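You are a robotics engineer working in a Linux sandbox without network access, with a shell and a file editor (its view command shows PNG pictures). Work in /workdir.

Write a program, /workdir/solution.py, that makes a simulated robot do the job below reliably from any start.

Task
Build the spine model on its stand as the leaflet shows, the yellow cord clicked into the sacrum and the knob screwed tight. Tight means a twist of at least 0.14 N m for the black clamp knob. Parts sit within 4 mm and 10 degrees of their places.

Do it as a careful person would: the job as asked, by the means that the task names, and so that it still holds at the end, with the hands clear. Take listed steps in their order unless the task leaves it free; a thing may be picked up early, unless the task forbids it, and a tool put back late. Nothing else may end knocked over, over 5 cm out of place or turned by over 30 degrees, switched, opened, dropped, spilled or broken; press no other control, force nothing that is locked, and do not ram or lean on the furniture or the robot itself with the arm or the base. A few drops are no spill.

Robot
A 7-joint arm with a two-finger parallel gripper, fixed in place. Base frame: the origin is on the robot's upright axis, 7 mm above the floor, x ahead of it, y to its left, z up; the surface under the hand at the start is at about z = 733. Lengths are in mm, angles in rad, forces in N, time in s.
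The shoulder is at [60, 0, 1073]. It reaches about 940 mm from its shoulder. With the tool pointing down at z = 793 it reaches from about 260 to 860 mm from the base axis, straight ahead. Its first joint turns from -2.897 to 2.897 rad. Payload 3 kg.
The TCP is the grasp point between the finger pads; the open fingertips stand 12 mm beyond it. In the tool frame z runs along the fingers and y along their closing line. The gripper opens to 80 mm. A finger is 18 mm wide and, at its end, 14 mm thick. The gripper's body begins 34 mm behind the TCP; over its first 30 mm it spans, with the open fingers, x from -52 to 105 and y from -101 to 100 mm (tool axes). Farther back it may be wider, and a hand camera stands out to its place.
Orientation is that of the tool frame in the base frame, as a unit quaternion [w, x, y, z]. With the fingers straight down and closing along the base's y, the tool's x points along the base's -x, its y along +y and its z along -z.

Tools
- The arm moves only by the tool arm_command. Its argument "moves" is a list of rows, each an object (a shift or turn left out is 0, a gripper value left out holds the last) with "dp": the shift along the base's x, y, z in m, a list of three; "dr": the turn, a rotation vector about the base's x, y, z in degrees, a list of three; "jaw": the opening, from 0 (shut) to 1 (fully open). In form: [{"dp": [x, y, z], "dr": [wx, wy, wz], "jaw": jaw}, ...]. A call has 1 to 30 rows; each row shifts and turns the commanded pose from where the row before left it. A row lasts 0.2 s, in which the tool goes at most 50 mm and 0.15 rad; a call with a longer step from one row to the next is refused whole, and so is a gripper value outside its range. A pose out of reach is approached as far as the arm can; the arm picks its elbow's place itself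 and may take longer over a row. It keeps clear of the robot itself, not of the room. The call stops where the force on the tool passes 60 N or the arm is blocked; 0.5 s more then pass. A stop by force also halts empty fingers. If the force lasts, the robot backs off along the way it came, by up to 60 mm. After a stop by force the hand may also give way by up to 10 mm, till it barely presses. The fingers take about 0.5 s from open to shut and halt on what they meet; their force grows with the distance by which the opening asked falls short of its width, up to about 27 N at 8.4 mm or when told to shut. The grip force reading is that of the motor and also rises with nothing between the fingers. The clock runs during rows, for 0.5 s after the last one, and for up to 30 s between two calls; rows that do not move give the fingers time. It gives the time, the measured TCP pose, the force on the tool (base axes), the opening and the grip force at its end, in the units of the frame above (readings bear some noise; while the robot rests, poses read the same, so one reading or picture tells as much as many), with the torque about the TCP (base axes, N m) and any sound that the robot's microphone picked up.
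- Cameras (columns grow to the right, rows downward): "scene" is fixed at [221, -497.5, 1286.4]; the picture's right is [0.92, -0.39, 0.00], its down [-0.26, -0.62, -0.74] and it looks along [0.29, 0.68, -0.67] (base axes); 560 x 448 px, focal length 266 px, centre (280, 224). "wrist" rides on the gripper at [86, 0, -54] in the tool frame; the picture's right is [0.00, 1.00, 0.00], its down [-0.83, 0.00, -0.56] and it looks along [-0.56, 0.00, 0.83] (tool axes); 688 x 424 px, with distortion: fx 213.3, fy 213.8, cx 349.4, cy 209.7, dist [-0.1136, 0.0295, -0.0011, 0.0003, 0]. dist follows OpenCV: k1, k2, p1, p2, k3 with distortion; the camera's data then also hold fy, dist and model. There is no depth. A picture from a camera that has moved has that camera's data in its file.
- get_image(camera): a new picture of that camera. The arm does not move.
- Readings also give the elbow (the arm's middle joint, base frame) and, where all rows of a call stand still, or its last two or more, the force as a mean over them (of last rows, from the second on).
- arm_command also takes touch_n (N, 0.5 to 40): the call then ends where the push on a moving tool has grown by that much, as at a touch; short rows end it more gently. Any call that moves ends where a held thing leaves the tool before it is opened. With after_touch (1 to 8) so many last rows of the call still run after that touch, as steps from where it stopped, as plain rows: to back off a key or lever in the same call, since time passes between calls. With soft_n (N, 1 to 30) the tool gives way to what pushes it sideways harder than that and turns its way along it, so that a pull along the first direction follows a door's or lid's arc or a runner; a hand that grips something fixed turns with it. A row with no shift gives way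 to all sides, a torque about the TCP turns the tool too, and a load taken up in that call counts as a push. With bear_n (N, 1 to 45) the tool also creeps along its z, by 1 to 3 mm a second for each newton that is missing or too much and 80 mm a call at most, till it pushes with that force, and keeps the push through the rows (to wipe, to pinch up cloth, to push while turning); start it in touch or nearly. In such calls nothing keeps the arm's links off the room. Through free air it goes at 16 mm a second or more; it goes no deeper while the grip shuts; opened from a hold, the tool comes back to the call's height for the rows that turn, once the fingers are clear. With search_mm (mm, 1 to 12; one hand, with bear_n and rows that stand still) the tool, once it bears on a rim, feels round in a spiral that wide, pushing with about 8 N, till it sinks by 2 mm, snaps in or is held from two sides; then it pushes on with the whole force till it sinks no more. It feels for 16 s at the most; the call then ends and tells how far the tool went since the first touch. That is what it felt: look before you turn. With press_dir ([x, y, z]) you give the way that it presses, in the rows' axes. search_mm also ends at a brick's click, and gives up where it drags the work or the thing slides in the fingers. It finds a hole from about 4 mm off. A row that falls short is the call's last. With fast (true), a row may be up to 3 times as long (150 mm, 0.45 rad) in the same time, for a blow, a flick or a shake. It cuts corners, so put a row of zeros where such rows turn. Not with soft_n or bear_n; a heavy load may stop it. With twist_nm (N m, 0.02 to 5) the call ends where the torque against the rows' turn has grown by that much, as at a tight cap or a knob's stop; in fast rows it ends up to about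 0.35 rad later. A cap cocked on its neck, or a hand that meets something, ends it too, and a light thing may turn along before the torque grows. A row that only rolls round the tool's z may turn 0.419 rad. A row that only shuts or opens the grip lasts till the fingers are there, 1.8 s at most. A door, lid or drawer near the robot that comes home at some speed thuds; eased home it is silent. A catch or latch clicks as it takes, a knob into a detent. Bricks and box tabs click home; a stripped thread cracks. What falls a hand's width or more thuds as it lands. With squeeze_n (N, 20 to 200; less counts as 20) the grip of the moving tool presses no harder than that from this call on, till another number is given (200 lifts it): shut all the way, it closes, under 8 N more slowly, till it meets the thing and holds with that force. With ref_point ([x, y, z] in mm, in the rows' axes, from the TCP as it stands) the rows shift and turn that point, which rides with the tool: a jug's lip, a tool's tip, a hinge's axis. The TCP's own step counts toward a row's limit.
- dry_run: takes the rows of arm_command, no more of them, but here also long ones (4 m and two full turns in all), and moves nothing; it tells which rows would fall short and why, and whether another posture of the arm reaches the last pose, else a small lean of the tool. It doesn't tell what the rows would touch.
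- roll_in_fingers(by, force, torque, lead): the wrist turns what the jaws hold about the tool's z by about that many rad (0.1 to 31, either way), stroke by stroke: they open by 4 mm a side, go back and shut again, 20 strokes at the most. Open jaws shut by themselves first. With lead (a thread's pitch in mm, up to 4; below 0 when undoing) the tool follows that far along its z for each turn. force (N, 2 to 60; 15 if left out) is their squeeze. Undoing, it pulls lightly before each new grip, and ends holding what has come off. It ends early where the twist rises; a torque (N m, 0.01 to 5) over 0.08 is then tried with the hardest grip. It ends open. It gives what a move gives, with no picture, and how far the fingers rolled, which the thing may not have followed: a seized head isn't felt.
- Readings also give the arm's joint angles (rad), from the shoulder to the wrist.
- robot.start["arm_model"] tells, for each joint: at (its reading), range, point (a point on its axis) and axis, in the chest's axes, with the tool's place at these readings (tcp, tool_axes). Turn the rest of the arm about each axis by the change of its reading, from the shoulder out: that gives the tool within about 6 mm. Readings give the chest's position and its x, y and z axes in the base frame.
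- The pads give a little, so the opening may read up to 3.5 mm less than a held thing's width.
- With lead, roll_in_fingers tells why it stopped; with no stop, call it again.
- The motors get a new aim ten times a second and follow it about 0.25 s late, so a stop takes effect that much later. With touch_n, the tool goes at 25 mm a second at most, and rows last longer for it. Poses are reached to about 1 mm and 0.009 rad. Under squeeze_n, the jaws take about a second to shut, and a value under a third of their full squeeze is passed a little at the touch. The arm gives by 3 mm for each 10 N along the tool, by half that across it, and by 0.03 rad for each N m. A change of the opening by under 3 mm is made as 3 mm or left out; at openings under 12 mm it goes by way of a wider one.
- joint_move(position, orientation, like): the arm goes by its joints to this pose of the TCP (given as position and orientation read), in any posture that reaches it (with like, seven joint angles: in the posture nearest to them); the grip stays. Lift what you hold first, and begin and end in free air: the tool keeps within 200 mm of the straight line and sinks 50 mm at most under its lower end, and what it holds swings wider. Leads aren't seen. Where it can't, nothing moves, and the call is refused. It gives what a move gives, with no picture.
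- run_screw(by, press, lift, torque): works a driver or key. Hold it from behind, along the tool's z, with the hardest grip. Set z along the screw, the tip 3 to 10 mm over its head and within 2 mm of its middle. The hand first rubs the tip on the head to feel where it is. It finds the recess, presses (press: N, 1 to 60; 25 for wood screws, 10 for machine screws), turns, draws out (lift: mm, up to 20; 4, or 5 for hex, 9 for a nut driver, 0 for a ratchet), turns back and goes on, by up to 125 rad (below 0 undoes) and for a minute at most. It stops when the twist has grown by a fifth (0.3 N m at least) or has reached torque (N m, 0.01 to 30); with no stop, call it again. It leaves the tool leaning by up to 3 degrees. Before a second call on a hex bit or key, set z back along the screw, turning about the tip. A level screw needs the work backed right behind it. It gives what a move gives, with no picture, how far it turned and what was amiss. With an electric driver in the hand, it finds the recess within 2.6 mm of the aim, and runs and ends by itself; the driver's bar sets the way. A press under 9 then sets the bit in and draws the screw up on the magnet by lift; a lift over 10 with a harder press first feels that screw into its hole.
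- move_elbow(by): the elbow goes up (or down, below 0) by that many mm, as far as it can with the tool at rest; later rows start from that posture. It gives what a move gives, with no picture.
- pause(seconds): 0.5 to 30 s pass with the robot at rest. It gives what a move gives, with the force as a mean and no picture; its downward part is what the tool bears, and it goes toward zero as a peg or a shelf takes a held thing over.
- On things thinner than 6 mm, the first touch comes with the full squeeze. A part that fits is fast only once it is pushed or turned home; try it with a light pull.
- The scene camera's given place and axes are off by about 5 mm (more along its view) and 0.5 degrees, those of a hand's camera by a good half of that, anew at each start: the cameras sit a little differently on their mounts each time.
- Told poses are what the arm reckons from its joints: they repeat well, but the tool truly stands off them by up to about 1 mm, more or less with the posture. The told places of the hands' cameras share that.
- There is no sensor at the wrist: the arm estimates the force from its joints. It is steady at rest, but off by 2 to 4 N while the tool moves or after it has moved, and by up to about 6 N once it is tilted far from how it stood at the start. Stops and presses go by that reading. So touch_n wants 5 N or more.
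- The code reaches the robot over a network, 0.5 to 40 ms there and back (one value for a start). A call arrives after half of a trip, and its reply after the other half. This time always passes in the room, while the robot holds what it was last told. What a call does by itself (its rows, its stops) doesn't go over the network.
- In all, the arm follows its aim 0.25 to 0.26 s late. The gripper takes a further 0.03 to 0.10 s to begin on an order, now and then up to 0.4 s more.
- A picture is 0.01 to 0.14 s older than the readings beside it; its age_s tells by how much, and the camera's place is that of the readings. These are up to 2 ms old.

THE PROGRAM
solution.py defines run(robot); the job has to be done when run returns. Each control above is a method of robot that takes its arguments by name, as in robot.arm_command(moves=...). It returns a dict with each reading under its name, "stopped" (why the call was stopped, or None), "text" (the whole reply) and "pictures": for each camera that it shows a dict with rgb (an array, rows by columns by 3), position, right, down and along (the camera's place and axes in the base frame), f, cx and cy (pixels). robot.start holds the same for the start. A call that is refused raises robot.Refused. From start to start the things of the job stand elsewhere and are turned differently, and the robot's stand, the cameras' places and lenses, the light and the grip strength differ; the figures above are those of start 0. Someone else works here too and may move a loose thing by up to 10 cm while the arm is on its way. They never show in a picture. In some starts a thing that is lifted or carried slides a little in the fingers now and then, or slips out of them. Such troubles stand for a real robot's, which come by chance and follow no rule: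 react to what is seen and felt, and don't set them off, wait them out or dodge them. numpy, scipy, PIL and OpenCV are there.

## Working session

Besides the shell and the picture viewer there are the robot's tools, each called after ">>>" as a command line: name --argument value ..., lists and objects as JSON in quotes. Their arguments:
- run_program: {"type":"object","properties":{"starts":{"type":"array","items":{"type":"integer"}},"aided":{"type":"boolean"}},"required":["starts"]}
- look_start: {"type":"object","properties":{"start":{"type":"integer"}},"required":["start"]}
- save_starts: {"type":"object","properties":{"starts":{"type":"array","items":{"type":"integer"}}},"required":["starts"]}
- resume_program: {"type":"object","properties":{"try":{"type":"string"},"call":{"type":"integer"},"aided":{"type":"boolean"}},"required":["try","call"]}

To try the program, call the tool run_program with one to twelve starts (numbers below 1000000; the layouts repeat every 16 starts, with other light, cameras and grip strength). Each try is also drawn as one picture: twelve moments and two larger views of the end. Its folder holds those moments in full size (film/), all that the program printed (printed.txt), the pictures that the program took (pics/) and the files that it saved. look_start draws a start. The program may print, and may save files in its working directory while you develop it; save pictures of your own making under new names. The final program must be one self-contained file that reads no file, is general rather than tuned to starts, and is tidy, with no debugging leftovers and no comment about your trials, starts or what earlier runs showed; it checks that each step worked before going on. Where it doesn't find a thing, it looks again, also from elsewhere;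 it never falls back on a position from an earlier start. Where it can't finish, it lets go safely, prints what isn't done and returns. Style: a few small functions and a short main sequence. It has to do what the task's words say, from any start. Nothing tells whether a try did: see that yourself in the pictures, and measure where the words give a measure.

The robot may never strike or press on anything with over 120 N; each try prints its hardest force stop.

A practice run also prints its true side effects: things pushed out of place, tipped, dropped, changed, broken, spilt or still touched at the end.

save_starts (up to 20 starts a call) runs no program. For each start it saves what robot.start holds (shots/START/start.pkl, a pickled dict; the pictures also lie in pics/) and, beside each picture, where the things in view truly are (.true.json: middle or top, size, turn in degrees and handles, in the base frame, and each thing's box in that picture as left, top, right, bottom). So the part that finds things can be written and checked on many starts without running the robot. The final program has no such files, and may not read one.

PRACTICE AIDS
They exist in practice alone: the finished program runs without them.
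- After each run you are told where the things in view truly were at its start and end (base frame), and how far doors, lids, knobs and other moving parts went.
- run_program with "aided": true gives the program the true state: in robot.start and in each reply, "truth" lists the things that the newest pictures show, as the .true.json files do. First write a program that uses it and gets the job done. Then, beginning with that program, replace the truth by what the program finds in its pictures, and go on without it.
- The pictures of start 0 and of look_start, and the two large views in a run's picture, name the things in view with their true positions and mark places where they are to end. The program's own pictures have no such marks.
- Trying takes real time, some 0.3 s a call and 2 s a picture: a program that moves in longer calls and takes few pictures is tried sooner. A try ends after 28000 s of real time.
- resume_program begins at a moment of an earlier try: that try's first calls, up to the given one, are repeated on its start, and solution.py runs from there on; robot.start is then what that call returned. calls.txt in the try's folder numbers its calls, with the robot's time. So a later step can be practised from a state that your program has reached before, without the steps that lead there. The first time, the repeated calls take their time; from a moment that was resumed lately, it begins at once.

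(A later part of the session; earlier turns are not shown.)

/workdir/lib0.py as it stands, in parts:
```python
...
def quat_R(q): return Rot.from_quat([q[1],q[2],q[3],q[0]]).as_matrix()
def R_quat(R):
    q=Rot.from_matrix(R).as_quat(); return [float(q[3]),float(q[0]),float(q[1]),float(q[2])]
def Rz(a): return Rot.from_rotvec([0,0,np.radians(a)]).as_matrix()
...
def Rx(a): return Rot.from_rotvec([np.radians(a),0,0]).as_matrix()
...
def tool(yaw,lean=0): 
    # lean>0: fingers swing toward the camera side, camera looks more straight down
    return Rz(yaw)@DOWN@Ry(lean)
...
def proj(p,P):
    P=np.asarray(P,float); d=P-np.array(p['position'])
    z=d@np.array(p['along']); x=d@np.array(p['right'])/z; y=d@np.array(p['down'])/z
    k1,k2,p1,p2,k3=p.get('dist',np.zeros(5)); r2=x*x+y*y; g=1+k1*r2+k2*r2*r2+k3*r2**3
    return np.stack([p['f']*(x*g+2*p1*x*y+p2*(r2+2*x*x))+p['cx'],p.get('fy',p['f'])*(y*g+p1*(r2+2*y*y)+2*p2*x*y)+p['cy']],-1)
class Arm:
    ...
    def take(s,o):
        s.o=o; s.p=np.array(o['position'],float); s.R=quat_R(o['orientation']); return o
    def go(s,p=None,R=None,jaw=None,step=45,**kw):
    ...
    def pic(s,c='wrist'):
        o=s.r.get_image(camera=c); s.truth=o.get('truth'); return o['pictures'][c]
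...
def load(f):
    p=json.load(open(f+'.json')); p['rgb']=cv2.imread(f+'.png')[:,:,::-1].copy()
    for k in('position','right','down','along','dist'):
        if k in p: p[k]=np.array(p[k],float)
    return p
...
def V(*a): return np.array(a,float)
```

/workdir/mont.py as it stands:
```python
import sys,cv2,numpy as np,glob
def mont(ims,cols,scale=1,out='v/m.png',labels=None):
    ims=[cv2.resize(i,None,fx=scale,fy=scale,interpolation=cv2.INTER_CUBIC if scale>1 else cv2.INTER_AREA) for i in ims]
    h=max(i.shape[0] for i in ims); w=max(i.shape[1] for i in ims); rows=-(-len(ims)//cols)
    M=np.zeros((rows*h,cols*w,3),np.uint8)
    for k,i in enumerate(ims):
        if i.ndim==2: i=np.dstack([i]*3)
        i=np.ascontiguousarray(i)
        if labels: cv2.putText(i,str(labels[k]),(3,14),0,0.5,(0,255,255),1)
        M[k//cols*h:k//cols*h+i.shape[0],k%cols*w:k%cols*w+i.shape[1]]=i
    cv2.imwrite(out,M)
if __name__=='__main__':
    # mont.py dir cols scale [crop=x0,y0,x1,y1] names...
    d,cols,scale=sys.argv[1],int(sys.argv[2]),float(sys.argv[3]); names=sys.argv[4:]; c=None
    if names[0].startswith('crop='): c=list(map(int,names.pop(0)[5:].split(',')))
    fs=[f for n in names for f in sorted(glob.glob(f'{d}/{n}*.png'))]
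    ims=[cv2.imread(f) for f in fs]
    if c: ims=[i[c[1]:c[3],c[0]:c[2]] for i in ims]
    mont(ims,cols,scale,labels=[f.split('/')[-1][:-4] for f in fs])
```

>>> run_program --starts '[1]' --aided true

```text
start 1: the program ran to its end; ended at 186 s after 53 calls; force stops 0; side effects: none; picture: runs/006_start1/film.png
truly, at the start (base frame, mm): model stand middle [691.0, -235.0, 887.0], turned -133.0 degrees; model sacrum middle [601.0, 48.0, 768.0], turned -105.0 degrees; grey spinal disc middle [476.0, -470.0, 748.0], turned 162.0 degrees; red tipped vertebra middle [736.0, 302.0, 759.0], turned -118.0 degrees; red spinal disc middle [782.0, -466.0, 748.0], turned -127.0 degrees; orange tipped vertebra middle [390.0, 54.0, 759.0], turned 176.0 degrees; grey spinal disc middle [543.0, -176.0, 748.0], turned -19.0 degrees; green tipped vertebra middle [716.0, -50.0, 759.0], turned -62.0 degrees; grey spinal disc middle [594.0, -552.0, 748.0], turned -153.0 degrees; blue tipped vertebra middle [719.0, -565.0, 759.0], turned 149.0 degrees; grey spinal disc middle [564.0, -66.0, 748.0], turned 52.0 degrees; purple tipped vertebra middle [429.0, 192.0, 759.0], turned -48.0 degrees; grey spinal disc middle [609.0, -456.0, 748.0], turned -131.0 degrees; black tipped vertebra middle [613.0, 205.0, 759.0], turned -85.0 degrees; yellow spinal cord rod middle [704.0, -413.0, 868.0], turned -1.0 degrees; black clamp knob middle [472.0, -164.0, 752.0], turned 179.0 degrees
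truly, at the end (base frame, mm): model stand middle [691.0, -235.0, 887.0], turned -133.0 degrees; model sacrum middle [601.0, 48.0, 768.0], turned -105.0 degrees; grey spinal disc middle [476.0, -470.0, 748.0], turned 162.0 degrees; red tipped vertebra middle [736.0, 302.0, 759.0], turned -118.0 degrees; red spinal disc middle [782.0, -466.0, 748.0], turned -127.0 degrees; orange tipped vertebra middle [390.0, 54.0, 759.0], turned 176.0 degrees; grey spinal disc middle [543.0, -176.0, 748.0], turned -19.0 degrees; green tipped vertebra middle [716.0, -50.0, 759.0], turned -62.0 degrees; grey spinal disc middle [594.0, -552.0, 748.0], turned -153.0 degrees; blue tipped vertebra middle [719.0, -565.0, 759.0], turned 149.0 degrees; grey spinal disc middle [564.0, -66.0, 748.0], turned 52.0 degrees; purple tipped vertebra middle [429.0, 192.0, 759.0], turned -48.0 degrees; grey spinal disc middle [609.0, -456.0, 748.0], turned -131.0 degrees; black tipped vertebra middle [613.0, 205.0, 759.0], turned -85.0 degrees; yellow spinal cord rod middle [704.0, -413.0, 868.0], turned -1.0 degrees; black clamp knob middle [684.0, -228.0, 1030.0], turned -168.0 degrees
okes: 4
[{'name': 'model stand', 'centre': [691.0, -235.0, 887.0], 'size': [147.0, 137.0, 288.0], 'yaw': -133.0, 'tilt': 0, 'foot_top_z': [744.0, 1031.0]}, {'name': 'black clamp knob', 'centre': [684.0, -228.0, 1033.0], 'size': [27.0, 27.0, 18.0], 'yaw': 180.0, 'tilt': 0, 'foot_top_z': [1024.0, 1042.0]}]
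roll t 127.0 [684.2, -227.7, 1039.8] F [-1.3, 0.4, 0.0] M [-0.01, -0.11, 0.0] w 41.7 0.0  {'fingers rolled': 6.283, 'strokes': 4}
0.07]
moment: [-0.01, -0.11, 0.0]
gripper_width: 41.7
finger_force: 0.0
joint angles: [-0.267, 0.375, -0.094, 1.642, 0.026, 1.115, -0.01]
elbow: [244.1, -57.9, 1336.9]
chest position: [-0.1, 0.1, 1073.1]
chest axes: [[1.0, 0.0, 0.0], [0.0, 1.0, 0.0], [0.0, 0.0, 1.0]]
fingers rolled: 6.283
strokes: 4
[{'name': 'model stand', 'centre': [691.0, -235.0, 887.0], 'size': [147.0, 137.0, 288.0], 'yaw': -133.0, 'tilt': 0, 'foot_top_z': [744.0, 1031.0]}, {'name': 'black clamp knob', 'centre': [684.0, -228.0, 1032.0], 'size': [27.0, 27.0, 18.0], 'yaw': -179.0, 'tilt': 0, 'foot_top_z': [1023.0, 1041.0]}]
roll t 156.2 [684.1, -227.8, 1039.2] F [-0.8, -0.2, -1.5] M [0.14, -0.01, 0.06] w 41.7 0.1  {'fingers rolled': 6.283, 'strokes': 4}
1.59]
moment: [0.14, -0.01, 0.06]
gripper_width: 41.7
finger_force: 0.1
joint angles: [-0.11, 0.387, -0.274, 1.642, 0.094, 1.115, -0.093]
elbow: [249.0, -43.1, 1335.9]
chest position: [-0.1, 0.1, 1073.1]
chest axes: [[1.0, 0.0, 0.0], [0.0, 1.0, 0.0], [0.0, 0.0, 1.0]]
fingers rolled: 6.283
strokes: 4
[{'name': 'model stand', 'centre': [691.0, -235.0, 887.0], 'size': [147.0, 137.0, 288.0], 'yaw': -133.0, 'tilt': 0, 'foot_top_z': [744.0, 1031.0]}, {'name': 'black clamp knob', 'centre': [684.0, -228.0, 1031.0], 'size': [27.0, 27.0, 18.0], 'yaw': -172.0, 'tilt': 0, 'foot_top_z': [1022.0, 1040.0]}]
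roll t 184.8 [683.4, -227.5, 1038.5] F [-2.1, 0.1, -2.0] M [0.05, -0.24, -0.13] w 41.5 0.0  {'fingers rolled': 6.283, 'strokes': 4}
02]
moment: [0.05, -0.24, -0.13]
gripper_width: 41.5
finger_force: 0.0
joint angles: [-0.157, 0.379, -0.218, 1.649, 0.066, 1.108, -0.079]
elbow: [246.9, -48.1, 1337.0]
chest position: [-0.1, 0.1, 1073.1]
chest axes: [[1.0, 0.0, 0.0], [0.0, 1.0, 0.0], [0.0, 0.0, 1.0]]
fingers rolled: 6.283
strokes: 4
[{'name': 'model stand', 'centre': [691.0, -235.0, 887.0], 'size': [147.0, 137.0, 288.0], 'yaw': -133.0, 'tilt': 0, 'foot_top_z': [744.0, 1031.0]}, {'name': 'black clamp knob', 'centre': [684.0, -228.0, 1030.0], 'size': [27.0, 27.0, 18.0], 'yaw': -168.0, 'tilt': 0, 'foot_top_z': [1021.0, 1039.0]}]
```

>>> save_starts --starts '[16,17,19,21,32,33,35,37,1001,2005]'

```text
shots/16: start.pkl, pics/000_scene.true.json, pics/000_wrist.true.json
shots/17: start.pkl, pics/000_scene.true.json, pics/000_wrist.true.json
shots/19: start.pkl, pics/000_scene.true.json, pics/000_wrist.true.json
shots/21: start.pkl, pics/000_scene.true.json, pics/000_wrist.true.json
shots/32: start.pkl, pics/000_scene.true.json, pics/000_wrist.true.json
shots/33: start.pkl, pics/000_scene.true.json, pics/000_wrist.true.json
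shots/35: start.pkl, pics/000_scene.true.json, pics/000_wrist.true.json
shots/37: start.pkl, pics/000_scene.true.json, pics/000_wrist.true.json
shots/1001: start.pkl, pics/000_scene.true.json, pics/000_wrist.true.json
shots/2005: start.pkl, pics/000_scene.true.json, pics/000_wrist.true.json
```

```bash
cd /workdir; head -22 runs/006_start1/printed.txt | cut -c1-220; python -c "
import json
for s in (1,17,33,5,21,37,2005,3,19,35):
  print(s,[(t['centre'],t['size'],t['yaw']) for t in json.load(open(f'shots/{s}/pics/000_scene.true.json'))['things'] if t['name'] in('model stand','model sacrum','red spinal disc')])
"
```

```text
jm t 2.4 [684.0, -228.1, 1110.7] F [1.1, -1.1, -3.0] M [0.15, 0.08, 0.09] w 80.1 0.1  
[-0.333, 0.344, -0.019, 1.503, 0.003, 1.295, -0.005] [ 0.2  0.2 -0.3]
-22 88.6 [-2.4, 2.1, -1.0]
-28 57.4 [-1.0, 0.7, -0.5]
-34 45.5 [-1.2, -0.7, -0.3]
-42 45.7 [-2.4, 0.5, 3.1]
-50 45.8 [0.7, -0.6, -0.4]
-58 129.1 [-0.7, 0.4, -1.4]
22 88.7 [-1.3, -1.7, -0.9]
28 88.9 [-1.0, -0.1, 1.8]
34 86.3 [-1.1, 0.8, -2.2]
[-0.297, 0.346, -0.066, 1.501, 0.024, 1.299, -0.016]
jm t 54.7 [471.4, -163.9, 1109.6] F [-0.3, -0.3, -0.2] M [0.04, 0.09, 0.0] w 80.1 0.1  
[-0.408, -0.347, 0.026, 2.339, 0.01, 1.148, -0.037] [-0.6  0.1 -0.4]
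[-0.389, 0.286, 0.009, 2.569, -0.01, 0.284, -0.021]
   fine 2 [0.  0.1 0.3] [-0.02 -0.11 -0.04]
knob t 59.8 [472.4, -163.7, 759.4] F [-1.2, 0.1, 0.2] M [0.03, -0.2, 0.0] w 26.4 51.8  
   fine 2 [0.2 0.1 0.4] [-0.19 -0.43 -0.28]
touch t 69.3 [683.6, -227.5, 1040.8] F [-2.9, 0.8, 0.7] M [0.4, 0.05, 0.03] w 26.4 52.5 stopped in row 14: the force on the tool changed by as much  
roll t 97.5 [683.9, -227.5, 1040.2] F [-0.2, 0.8, 0.6] M [-0.27, -0.08, 0.0] w 41.8 0.1  {'fingers rolled': 6.283, 'strokes': 4}
0.6]
moment: [-0.27, -0.08, 0.0]
1 [([691.0, -235.0, 887.0], [147.0, 137.0, 288.0], -133.0), ([601.0, 48.0, 768.0], [100.0, 56.0, 49.0], -105.0), ([782.0, -466.0, 748.0], [47.0, 32.0, 10.0], -127.0)]
17 [([691.0, -235.0, 887.0], [147.0, 137.0, 288.0], -133.0), ([601.0, 48.0, 768.0], [100.0, 56.0, 49.0], -105.0), ([782.0, -466.0, 748.0], [47.0, 32.0, 10.0], -127.0)]
33 [([691.0, -235.0, 887.0], [147.0, 137.0, 288.0], -133.0), ([601.0, 48.0, 768.0], [100.0, 56.0, 49.0], -105.0), ([782.0, -466.0, 748.0], [47.0, 32.0, 10.0], -127.0)]
5 [([710.0, -41.0, 896.0], [158.0, 147.0, 309.0], -68.0), ([594.0, 190.0, 768.0], [107.0, 60.0, 53.0], 97.0), ([520.0, -139.0, 747.0], [50.0, 34.0, 11.0], -175.0)]
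21 [([710.0, -41.0, 896.0], [158.0, 147.0, 309.0], -68.0), ([594.0, 190.0, 768.0], [107.0, 60.0, 53.0], 97.0), ([520.0, -139.0, 747.0], [50.0, 34.0, 11.0], -175.0)]
37 [([710.0, -41.0, 896.0], [158.0, 147.0, 309.0], -68.0), ([594.0, 191.0, 768.0], [107.0, 60.0, 53.0], 97.0), ([520.0, -139.0, 747.0], [50.0, 34.0, 11.0], -175.0)]
2005 [([710.0, -41.0, 896.0], [158.0, 147.0, 309.0], -68.0), ([594.0, 190.0, 768.0], [107.0, 60.0, 53.0], 97.0), ([520.0, -139.0, 747.0], [50.0, 34.0, 11.0], -175.0)]
3 [([836.0, 88.0, 888.0], [152.0, 142.0, 298.0], -93.0), ([473.0, 438.0, 764.0], [103.0, 58.0, 51.0], 83.0), ([569.0, 10.0, 744.0], [48.0, 33.0, 10.0], 42.0)]
19 [([836.0, 87.0, 888.0], [152.0, 142.0, 298.0], -93.0), ([473.0, 438.0, 764.0], [103.0, 58.0, 51.0], 83.0), ([569.0, 10.0, 744.0], [48.0, 33.0, 10.0], 42.0)]
35 [([836.0, 88.0, 888.0], [152.0, 142.0, 298.0], -93.0), ([473.0, 438.0, 764.0], [103.0, 58.0, 51.0], 83.0), ([569.0, 10.0, 744.0], [48.0, 33.0, 10.0], 42.0)]
```

```bash
cd /workdir; cat > x5.py <<'E'
def run(robot):
    a=Arm(robot)
    a.go([a.p[0],a.p[1],1130])
    log=[]
    for az in (0,-30,-55,30,60):
        p=Rz(az)@V(600,0,1125)+[60,0,0]
        o=a.take(robot.joint_move(position=list(map(float,p)),orientation=R_quat(tool(az,18)),like=[np.radians(az),0.3,0,1.3,0,1.7,0]))
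        log.append((o['joint angles'],o['position'],o['orientation'],o['chest position'])); a.pic()
    print(log)
    json.dump(a.truth,open('truth.json','w'))
E
cat lib0.py x5.py > solution.py
cat > kin0.py <<'E'
from lib0 import *
DH=[(0,0,0),(0,0,-90),(0,316,90),(82.5,0,90),(-82.5,384,-90),(0,0,90),(88,207,90)]
def fk(q):
    q=np.array(q)*[1,1,1,-1,1,-1,1]+[0,0,0,0,0,np.pi,np.pi]
    T=np.eye(4);T[:3,3]=[60,0,1073.1]
    for (a,d,al),t in zip(DH,q):
        M=np.eye(4);M[:3,:3]=Rx(al)@Rz(np.degrees(t));M[:3,3]=V(a,0,0)+Rx(al)@V(0,0,d);T=T@M
    return T
for s in range(0,16,3):
    d=pickle.load(open(f'shots/{s}/start.pkl','rb'));T=fk(d['joint angles'])
    print(np.round(T[:3,3]-d['position'],1),np.round(np.degrees(Rot.from_matrix(T[:3,:3]@quat_R(d['orientation']).T).as_rotvec()),2),d['chest position'],d['arm_model']['point'][0])
E
python kin0.py
```

```text
[ 0.2 -0.3  0. ] [-0.04  0.02 -0.12] [0.1, -0.0, 1073.1] [60.0, 0.0, 0.0]
[ 0.3  0.2 -0.2] [ 0.01 -0.01 -0.05] [0.2, -0.1, 1073.0] [60.0, 0.0, 0.0]
[-0.5  0.3 -0.1] [-0.08  0.03 -0.  ] [0.1, -0.1, 1072.9] [60.0, 0.0, 0.0]
[-0.1 -0.3 -0.2] [ 0.01 -0.04 -0.11] [-0.0, 0.2, 1073.2] [60.0, 0.0, 0.0]
[-0.2 -0.6  0.1] [-0.05  0.01 -0.03] [-0.2, -0.1, 1073.0] [60.0, 0.0, 0.0]
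[-0.  -0.1  0. ] [ 0.09 -0.09 -0.14] [-0.1, -0.1, 1072.8] [60.0, 0.0, 0.0]
```

>>> run_program --starts '[0,3]'

```text
start 0: the program ran to its end; ended at 12 s after 11 calls; force stops 0; side effects: none; picture: runs/008_start0/film.png
truly, at the start (base frame, mm): model stand middle [476.0, -76.0, 881.0], turned 113.0 degrees; model sacrum middle [695.0, 102.0, 758.0], turned 25.0 degrees; grey spinal disc middle [583.0, -302.0, 738.0], turned 54.0 degrees; red tipped vertebra middle [691.0, 583.0, 748.0], turned -140.0 degrees; red spinal disc middle [522.0, 139.0, 738.0], turned 126.0 degrees; orange tipped vertebra middle [374.0, 278.0, 748.0], turned -131.0 degrees; grey spinal disc middle [747.0, -256.0, 738.0], turned 84.0 degrees; green tipped vertebra middle [735.0, 262.0, 748.0], turned -48.0 degrees; grey spinal disc middle [443.0, -224.0, 738.0], turned -115.0 degrees; blue tipped vertebra middle [875.0, -210.0, 748.0], turned -152.0 degrees; grey spinal disc middle [721.0, -66.0, 738.0], turned 148.0 degrees; purple tipped vertebra middle [355.0, 485.0, 748.0], turned -48.0 degrees; grey spinal disc middle [794.0, 8.0, 738.0], turned -26.0 degrees; black tipped vertebra middle [619.0, 386.0, 748.0], turned 32.0 degrees; yellow spinal cord rod middle [798.0, -147.0, 861.0], turned 13.0 degrees; black clamp knob middle [811.0, -81.0, 742.0], turned -99.0 degrees
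truly, at the end (base frame, mm): model stand middle [476.0, -76.0, 881.0], turned 113.0 degrees; model sacrum middle [695.0, 102.0, 758.0], turned 25.0 degrees; grey spinal disc middle [583.0, -302.0, 738.0], turned 54.0 degrees; red tipped vertebra middle [691.0, 583.0, 748.0], turned -140.0 degrees; red spinal disc middle [522.0, 139.0, 738.0], turned 126.0 degrees; orange tipped vertebra middle [374.0, 278.0, 748.0], turned -131.0 degrees; grey spinal disc middle [747.0, -256.0, 738.0], turned 84.0 degrees; green tipped vertebra middle [735.0, 262.0, 748.0], turned -48.0 degrees; grey spinal disc middle [443.0, -224.0, 738.0], turned -115.0 degrees; blue tipped vertebra middle [875.0, -210.0, 748.0], turned -152.0 degrees; grey spinal disc middle [721.0, -66.0, 738.0], turned 148.0 degrees; purple tipped vertebra middle [355.0, 485.0, 748.0], turned -48.0 degrees; grey spinal disc middle [794.0, 8.0, 738.0], turned -26.0 degrees; black tipped vertebra middle [619.0, 386.0, 748.0], turned 32.0 degrees; yellow spinal cord rod middle [798.0, -147.0, 861.0], turned 13.0 degrees; black clamp knob middle [811.0, -81.0, 742.0], turned -99.0 degrees
[([0.052, 0.356, -0.066, 1.407, 0.023, 1.693, -0.014], [660.1, -0.4, 1125.1], [-0.156, 0.0, 0.988, 0.002], [0.1, -0.1, 1073.1]), ([-0.456, 0.36, -0.082, 1.401, 0.024, 1.698, -0.016], [580.1, -298.7, 1124.8], [-0.152, 0.256, 0.954, 0.041], [0.1, -0.1, 1073.1]), ([-0.873, 0.353, -0.108, 1.41, 0.037, 1.691, -0.026], [404.3, -490.3, 1125.4], [-0.136, 0.455, 0.877, 0.073], [0.1, -0.1, 1073.1]), ([0.494, 0.356, 0.035, 1.405, -0.009, 1.693, 0.007], [579.6, 299.8, 1125.1], [-0.15, -0.255, 0.954, -0.039], [0.1, -0.0, 1073.1]), ([1.061, 0.356, -0.016, 1.403, 0.003, 1.696, -0.005], [359.4, 519.5, 1125.1], [-0.136, -0.495, 0.854, -0.08], [0.1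, -0.0, 1073.1])]

start 3: the program ran to its end; ended at 12 s after 11 calls; force stops 0; side effects: none; picture: runs/008_start3/film.png
truly, at the start (base frame, mm): model stand middle [836.0, 88.0, 888.0], turned -93.0 degrees; model sacrum middle [473.0, 438.0, 764.0], turned 83.0 degrees; grey spinal disc middle [508.0, 166.0, 744.0], turned -106.0 degrees; red tipped vertebra middle [690.0, 544.0, 755.0], turned 150.0 degrees; red spinal disc middle [569.0, 10.0, 744.0], turned 42.0 degrees; orange tipped vertebra middle [482.0, 271.0, 755.0], turned 20.0 degrees; grey spinal disc middle [588.0, 130.0, 744.0], turned -18.0 degrees; green tipped vertebra middle [644.0, 309.0, 755.0], turned 45.0 degrees; grey spinal disc middle [627.0, -223.0, 744.0], turned 79.0 degrees; blue tipped vertebra middle [686.0, 58.0, 755.0], turned -154.0 degrees; grey spinal disc middle [478.0, 27.0, 744.0], turned 40.0 degrees; purple tipped vertebra middle [542.0, 585.0, 755.0], turned 177.0 degrees; grey spinal disc middle [383.0, -145.0, 744.0], turned -89.0 degrees; black tipped vertebra middle [761.0, 356.0, 755.0], turned 5.0 degrees; yellow spinal cord rod middle [729.0, -79.0, 868.0], turned -4.0 degrees; black clamp knob middle [910.0, -102.0, 748.0], turned -90.0 degrees
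truly, at the end (base frame, mm): model stand middle [836.0, 88.0, 888.0], turned -93.0 degrees; model sacrum middle [473.0, 438.0, 764.0], turned 83.0 degrees; grey spinal disc middle [508.0, 166.0, 744.0], turned -106.0 degrees; red tipped vertebra middle [690.0, 544.0, 755.0], turned 150.0 degrees; red spinal disc middle [569.0, 10.0, 744.0], turned 42.0 degrees; orange tipped vertebra middle [482.0, 271.0, 755.0], turned 20.0 degrees; grey spinal disc middle [588.0, 130.0, 744.0], turned -18.0 degrees; green tipped vertebra middle [644.0, 309.0, 755.0], turned 45.0 degrees; grey spinal disc middle [627.0, -223.0, 744.0], turned 79.0 degrees; blue tipped vertebra middle [686.0, 58.0, 755.0], turned -154.0 degrees; grey spinal disc middle [478.0, 27.0, 744.0], turned 40.0 degrees; purple tipped vertebra middle [542.0, 585.0, 755.0], turned 177.0 degrees; grey spinal disc middle [383.0, -145.0, 744.0], turned -89.0 degrees; black tipped vertebra middle [761.0, 356.0, 755.0], turned 5.0 degrees; yellow spinal cord rod middle [729.0, -79.0, 868.0], turned -4.0 degrees; black clamp knob middle [910.0, -102.0, 748.0], turned -90.0 degrees
[([0.045, 0.36, -0.058, 1.398, 0.021, 1.698, -0.012], [660.4, 0.1, 1125.6], [-0.157, 0.001, 0.988, 0.002], [0.3, -0.1, 1073.0]), ([-0.463, 0.36, -0.075, 1.401, 0.021, 1.696, -0.016], [580.1, -299.8, 1125.2], [-0.151, 0.255, 0.954, 0.04], [0.2, -0.1, 1073.0]), ([-0.866, 0.361, -0.119, 1.398, 0.037, 1.7, -0.023], [404.4, -491.7, 1125.1], [-0.139, 0.457, 0.876, 0.073], [0.1, -0.2, 1073.0]), ([0.506, 0.356, 0.023, 1.403, -0.005, 1.693, 0.007], [579.5, 301.1, 1125.4], [-0.149, -0.255, 0.955, -0.04], [0.1, -0.1, 1073.0]), ([1.052, 0.361, -0.007, 1.396, 0.002, 1.696, -0.002], [360.2, 521.0, 1125.3], [-0.135, -0.495, 0.855, -0.078], [0.2, -0.1,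 1073.0])]
```

```bash
cd /workdir; python -c "
from lib0 import *
import glob
from mont import mont
ims=[]
for r in ('008_start0','008_start3'):
  fs=sorted(glob.glob(f'runs/{r}/pics/*wrist.png'))[1:]
  for f in (fs[0],fs[3]): ims.append(cv2.imread(f))
mont(ims,2,1.3)
"
```

```text
(no output)
```

View /workdir/v/m.png

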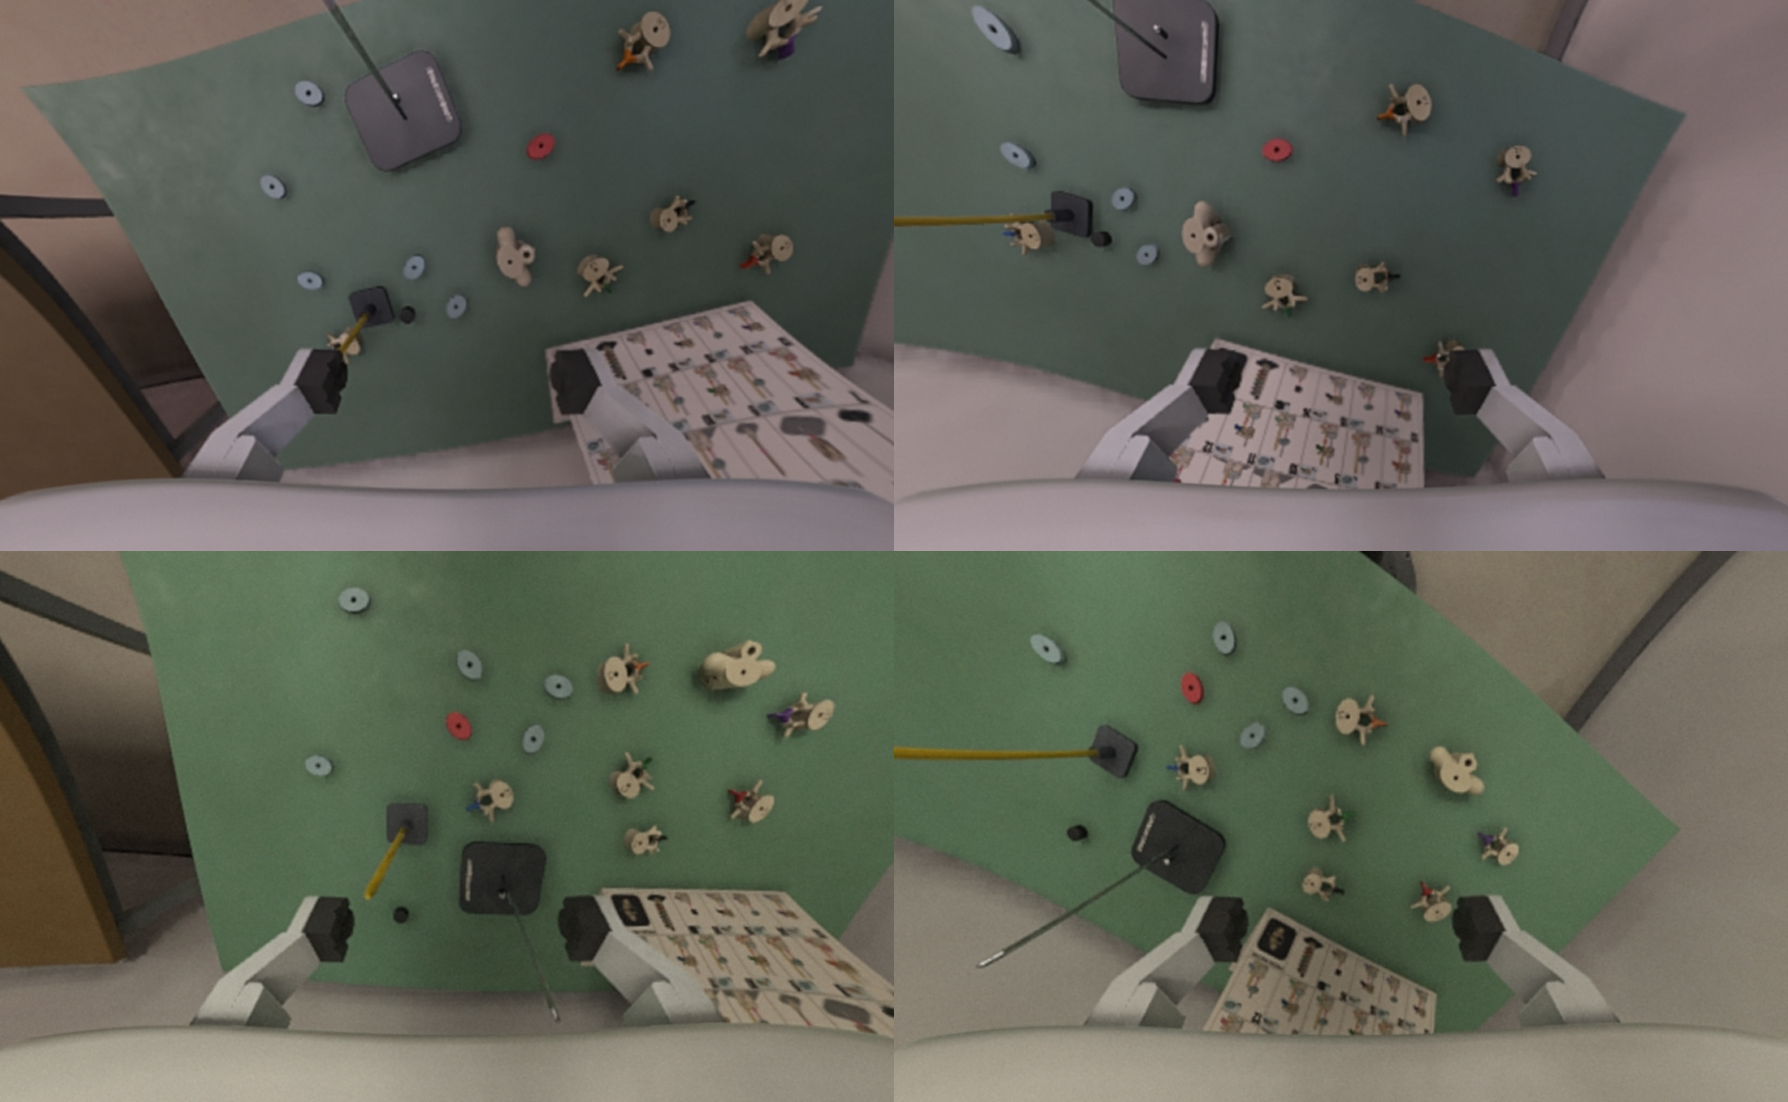

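>>> save_starts --starts '[48,50,52,54,55,56,58,59,60,62,64,66,68,70,71,72,74,75,76,78]'

```text
shots/48: start.pkl, pics/000_scene.true.json, pics/000_wrist.true.json
shots/50: start.pkl, pics/000_scene.true.json, pics/000_wrist.true.json
shots/52: start.pkl, pics/000_scene.true.json, pics/000_wrist.true.json
shots/54: start.pkl, pics/000_scene.true.json, pics/000_wrist.true.json
shots/55: start.pkl, pics/000_scene.true.json, pics/000_wrist.true.json
shots/56: start.pkl, pics/000_scene.true.json, pics/000_wrist.true.json
shots/58: start.pkl, pics/000_scene.true.json, pics/000_wrist.true.json
shots/59: start.pkl, pics/000_scene.true.json, pics/000_wrist.true.json
shots/60: start.pkl, pics/000_scene.true.json, pics/000_wrist.true.json
shots/62: start.pkl, pics/000_scene.true.json, pics/000_wrist.true.json
shots/64: start.pkl, pics/000_scene.true.json, pics/000_wrist.true.json
shots/66: start.pkl, pics/000_scene.true.json, pics/000_wrist.true.json
shots/68: start.pkl, pics/000_scene.true.json, pics/000_wrist.true.json
shots/70: start.pkl, pics/000_scene.true.json, pics/000_wrist.true.json
shots/71: start.pkl, pics/000_scene.true.json, pics/000_wrist.true.json
shots/72: start.pkl, pics/000_scene.true.json, pics/000_wrist.true.json
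shots/74: start.pkl, pics/000_scene.true.json, pics/000_wrist.true.json
shots/75: start.pkl, pics/000_scene.true.json, pics/000_wrist.true.json
shots/76: start.pkl, pics/000_scene.true.json, pics/000_wrist.true.json
shots/78: start.pkl, pics/000_scene.true.json, pics/000_wrist.true.json
```

```bash
cd /workdir; cat > col0.py <<'E'
from lib0 import *
import glob
from mont import mont
np.set_printoptions(precision=2,suppress=True,linewidth=200)
def f(c): c=np.log(np.asarray(c,float)+4); return np.stack([c[...,0]-c[...,1],c[...,2]-c[...,1],c.mean(-1)],-1)
S={};ims=[]
for d in sorted(glob.glob('shots/*')):
    p=load(d+'/pics/000_wrist'); T=json.load(open(d+'/pics/000_wrist.true.json'))['things']; F=f(cv2.blur(p['rgb'],(2,2)))
    ims.append(p['rgb'][:,:,::-1])
    def smp(P):
        uv=np.round(proj(p,P)).astype(int); ok=(uv[:,0]>20)&(uv[:,0]<668)&(uv[:,1]>0)&(uv[:,1]<260)
        return np.median(F[uv[:,1],uv[:,0]],0) if ok.all() else None
    an=np.linspace(0,6.28,24); C=np.c_[np.cos(an),np.sin(an),0*an]
    for t in T:
        c=V(*t['centre'][:2],t['foot_top_z'][0]); R=Rz(t['yaw']); n=t['name']
        if np.linalg.norm(c-p['position'])>520: continue
        tab=smp(c+C*(t['size'][0]*.7+25))
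        if 'disc' in n: v=smp(c+C*10+[0,0,10])
        elif 'sacrum' in n: v=smp(c+R@V(0,-12,50)+C*10)
        elif 'vert' in n: v=smp(c+R@V(0,-22,26)+C*10); n='bone'
        elif 'knob' in n: v=smp(c+C*6+[0,0,18])
        elif 'stand' in n: v=smp(c+C*40+[0,0,16])
        else:
            v=smp(c+np.outer(np.linspace(70,130,9),[0,0,1])); h=smp(c+C*22+[0,0,10]); tab=smp(c+C*60)
            if h is not None and tab is not None: S.setdefault('holder',[]).append(h-tab)
        if v is not None and tab is not None: S.setdefault(n,[]).append(v-tab); S.setdefault('table',[]).append(tab)
    S.setdefault('hand',[]).append(np.median(F[405:420,200:500].reshape(-1,3),0))
for n,v in S.items(): print(n,len(v),*np.percentile(v,[0,5,50,95,100],axis=0).T)
mont(ims[:42],7,0.4)
E
python col0.py
```

```text
model sacrum 19 [0.19 0.21 0.26 0.27 0.3 ] [-0.12 -0.11 -0.01  0.07  0.11] [0.21 0.25 0.5  0.66 0.67]
table 205 [-0.29 -0.27 -0.18 -0.1  -0.06] [-0.3  -0.27 -0.15 -0.06  0.05] [4.15 4.3  4.58 4.86 5.2 ]
grey spinal disc 92 [-0.01  0.    0.05  0.11  0.14] [0.1  0.11 0.15 0.29 0.31] [-0.02  0.13  0.31  0.5   0.59]
red spinal disc 15 [0.84 0.85 0.96 1.11 1.13] [-0.13 -0.1   0.15  0.28  0.31] [-0.25 -0.2  -0.08  0.09  0.17]
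hand 46 [-0.14 -0.09  0.01  0.07  0.12] [-0.14 -0.12 -0.04  0.06  0.08] [4.45 4.6  4.78 5.   5.05]
bone 60 [0.18 0.19 0.23 0.29 0.3 ] [-0.11 -0.06 -0.    0.06  0.1 ] [0.19 0.23 0.41 0.58 0.62]
black clamp knob 11 [0.1  0.11 0.15 0.19 0.2 ] [0.07 0.07 0.14 0.18 0.18] [-1.03 -0.99 -0.73 -0.59 -0.57]
model stand 8 [0.09 0.09 0.14 0.21 0.22] [0.11 0.12 0.16 0.26 0.28] [-0.85 -0.85 -0.73 -0.58 -0.58]
holder 1 [0.17 0.17 0.17 0.17 0.17] [0.28 0.28 0.28 0.28 0.28] [-0.34 -0.34 -0.34 -0.34 -0.34]
```

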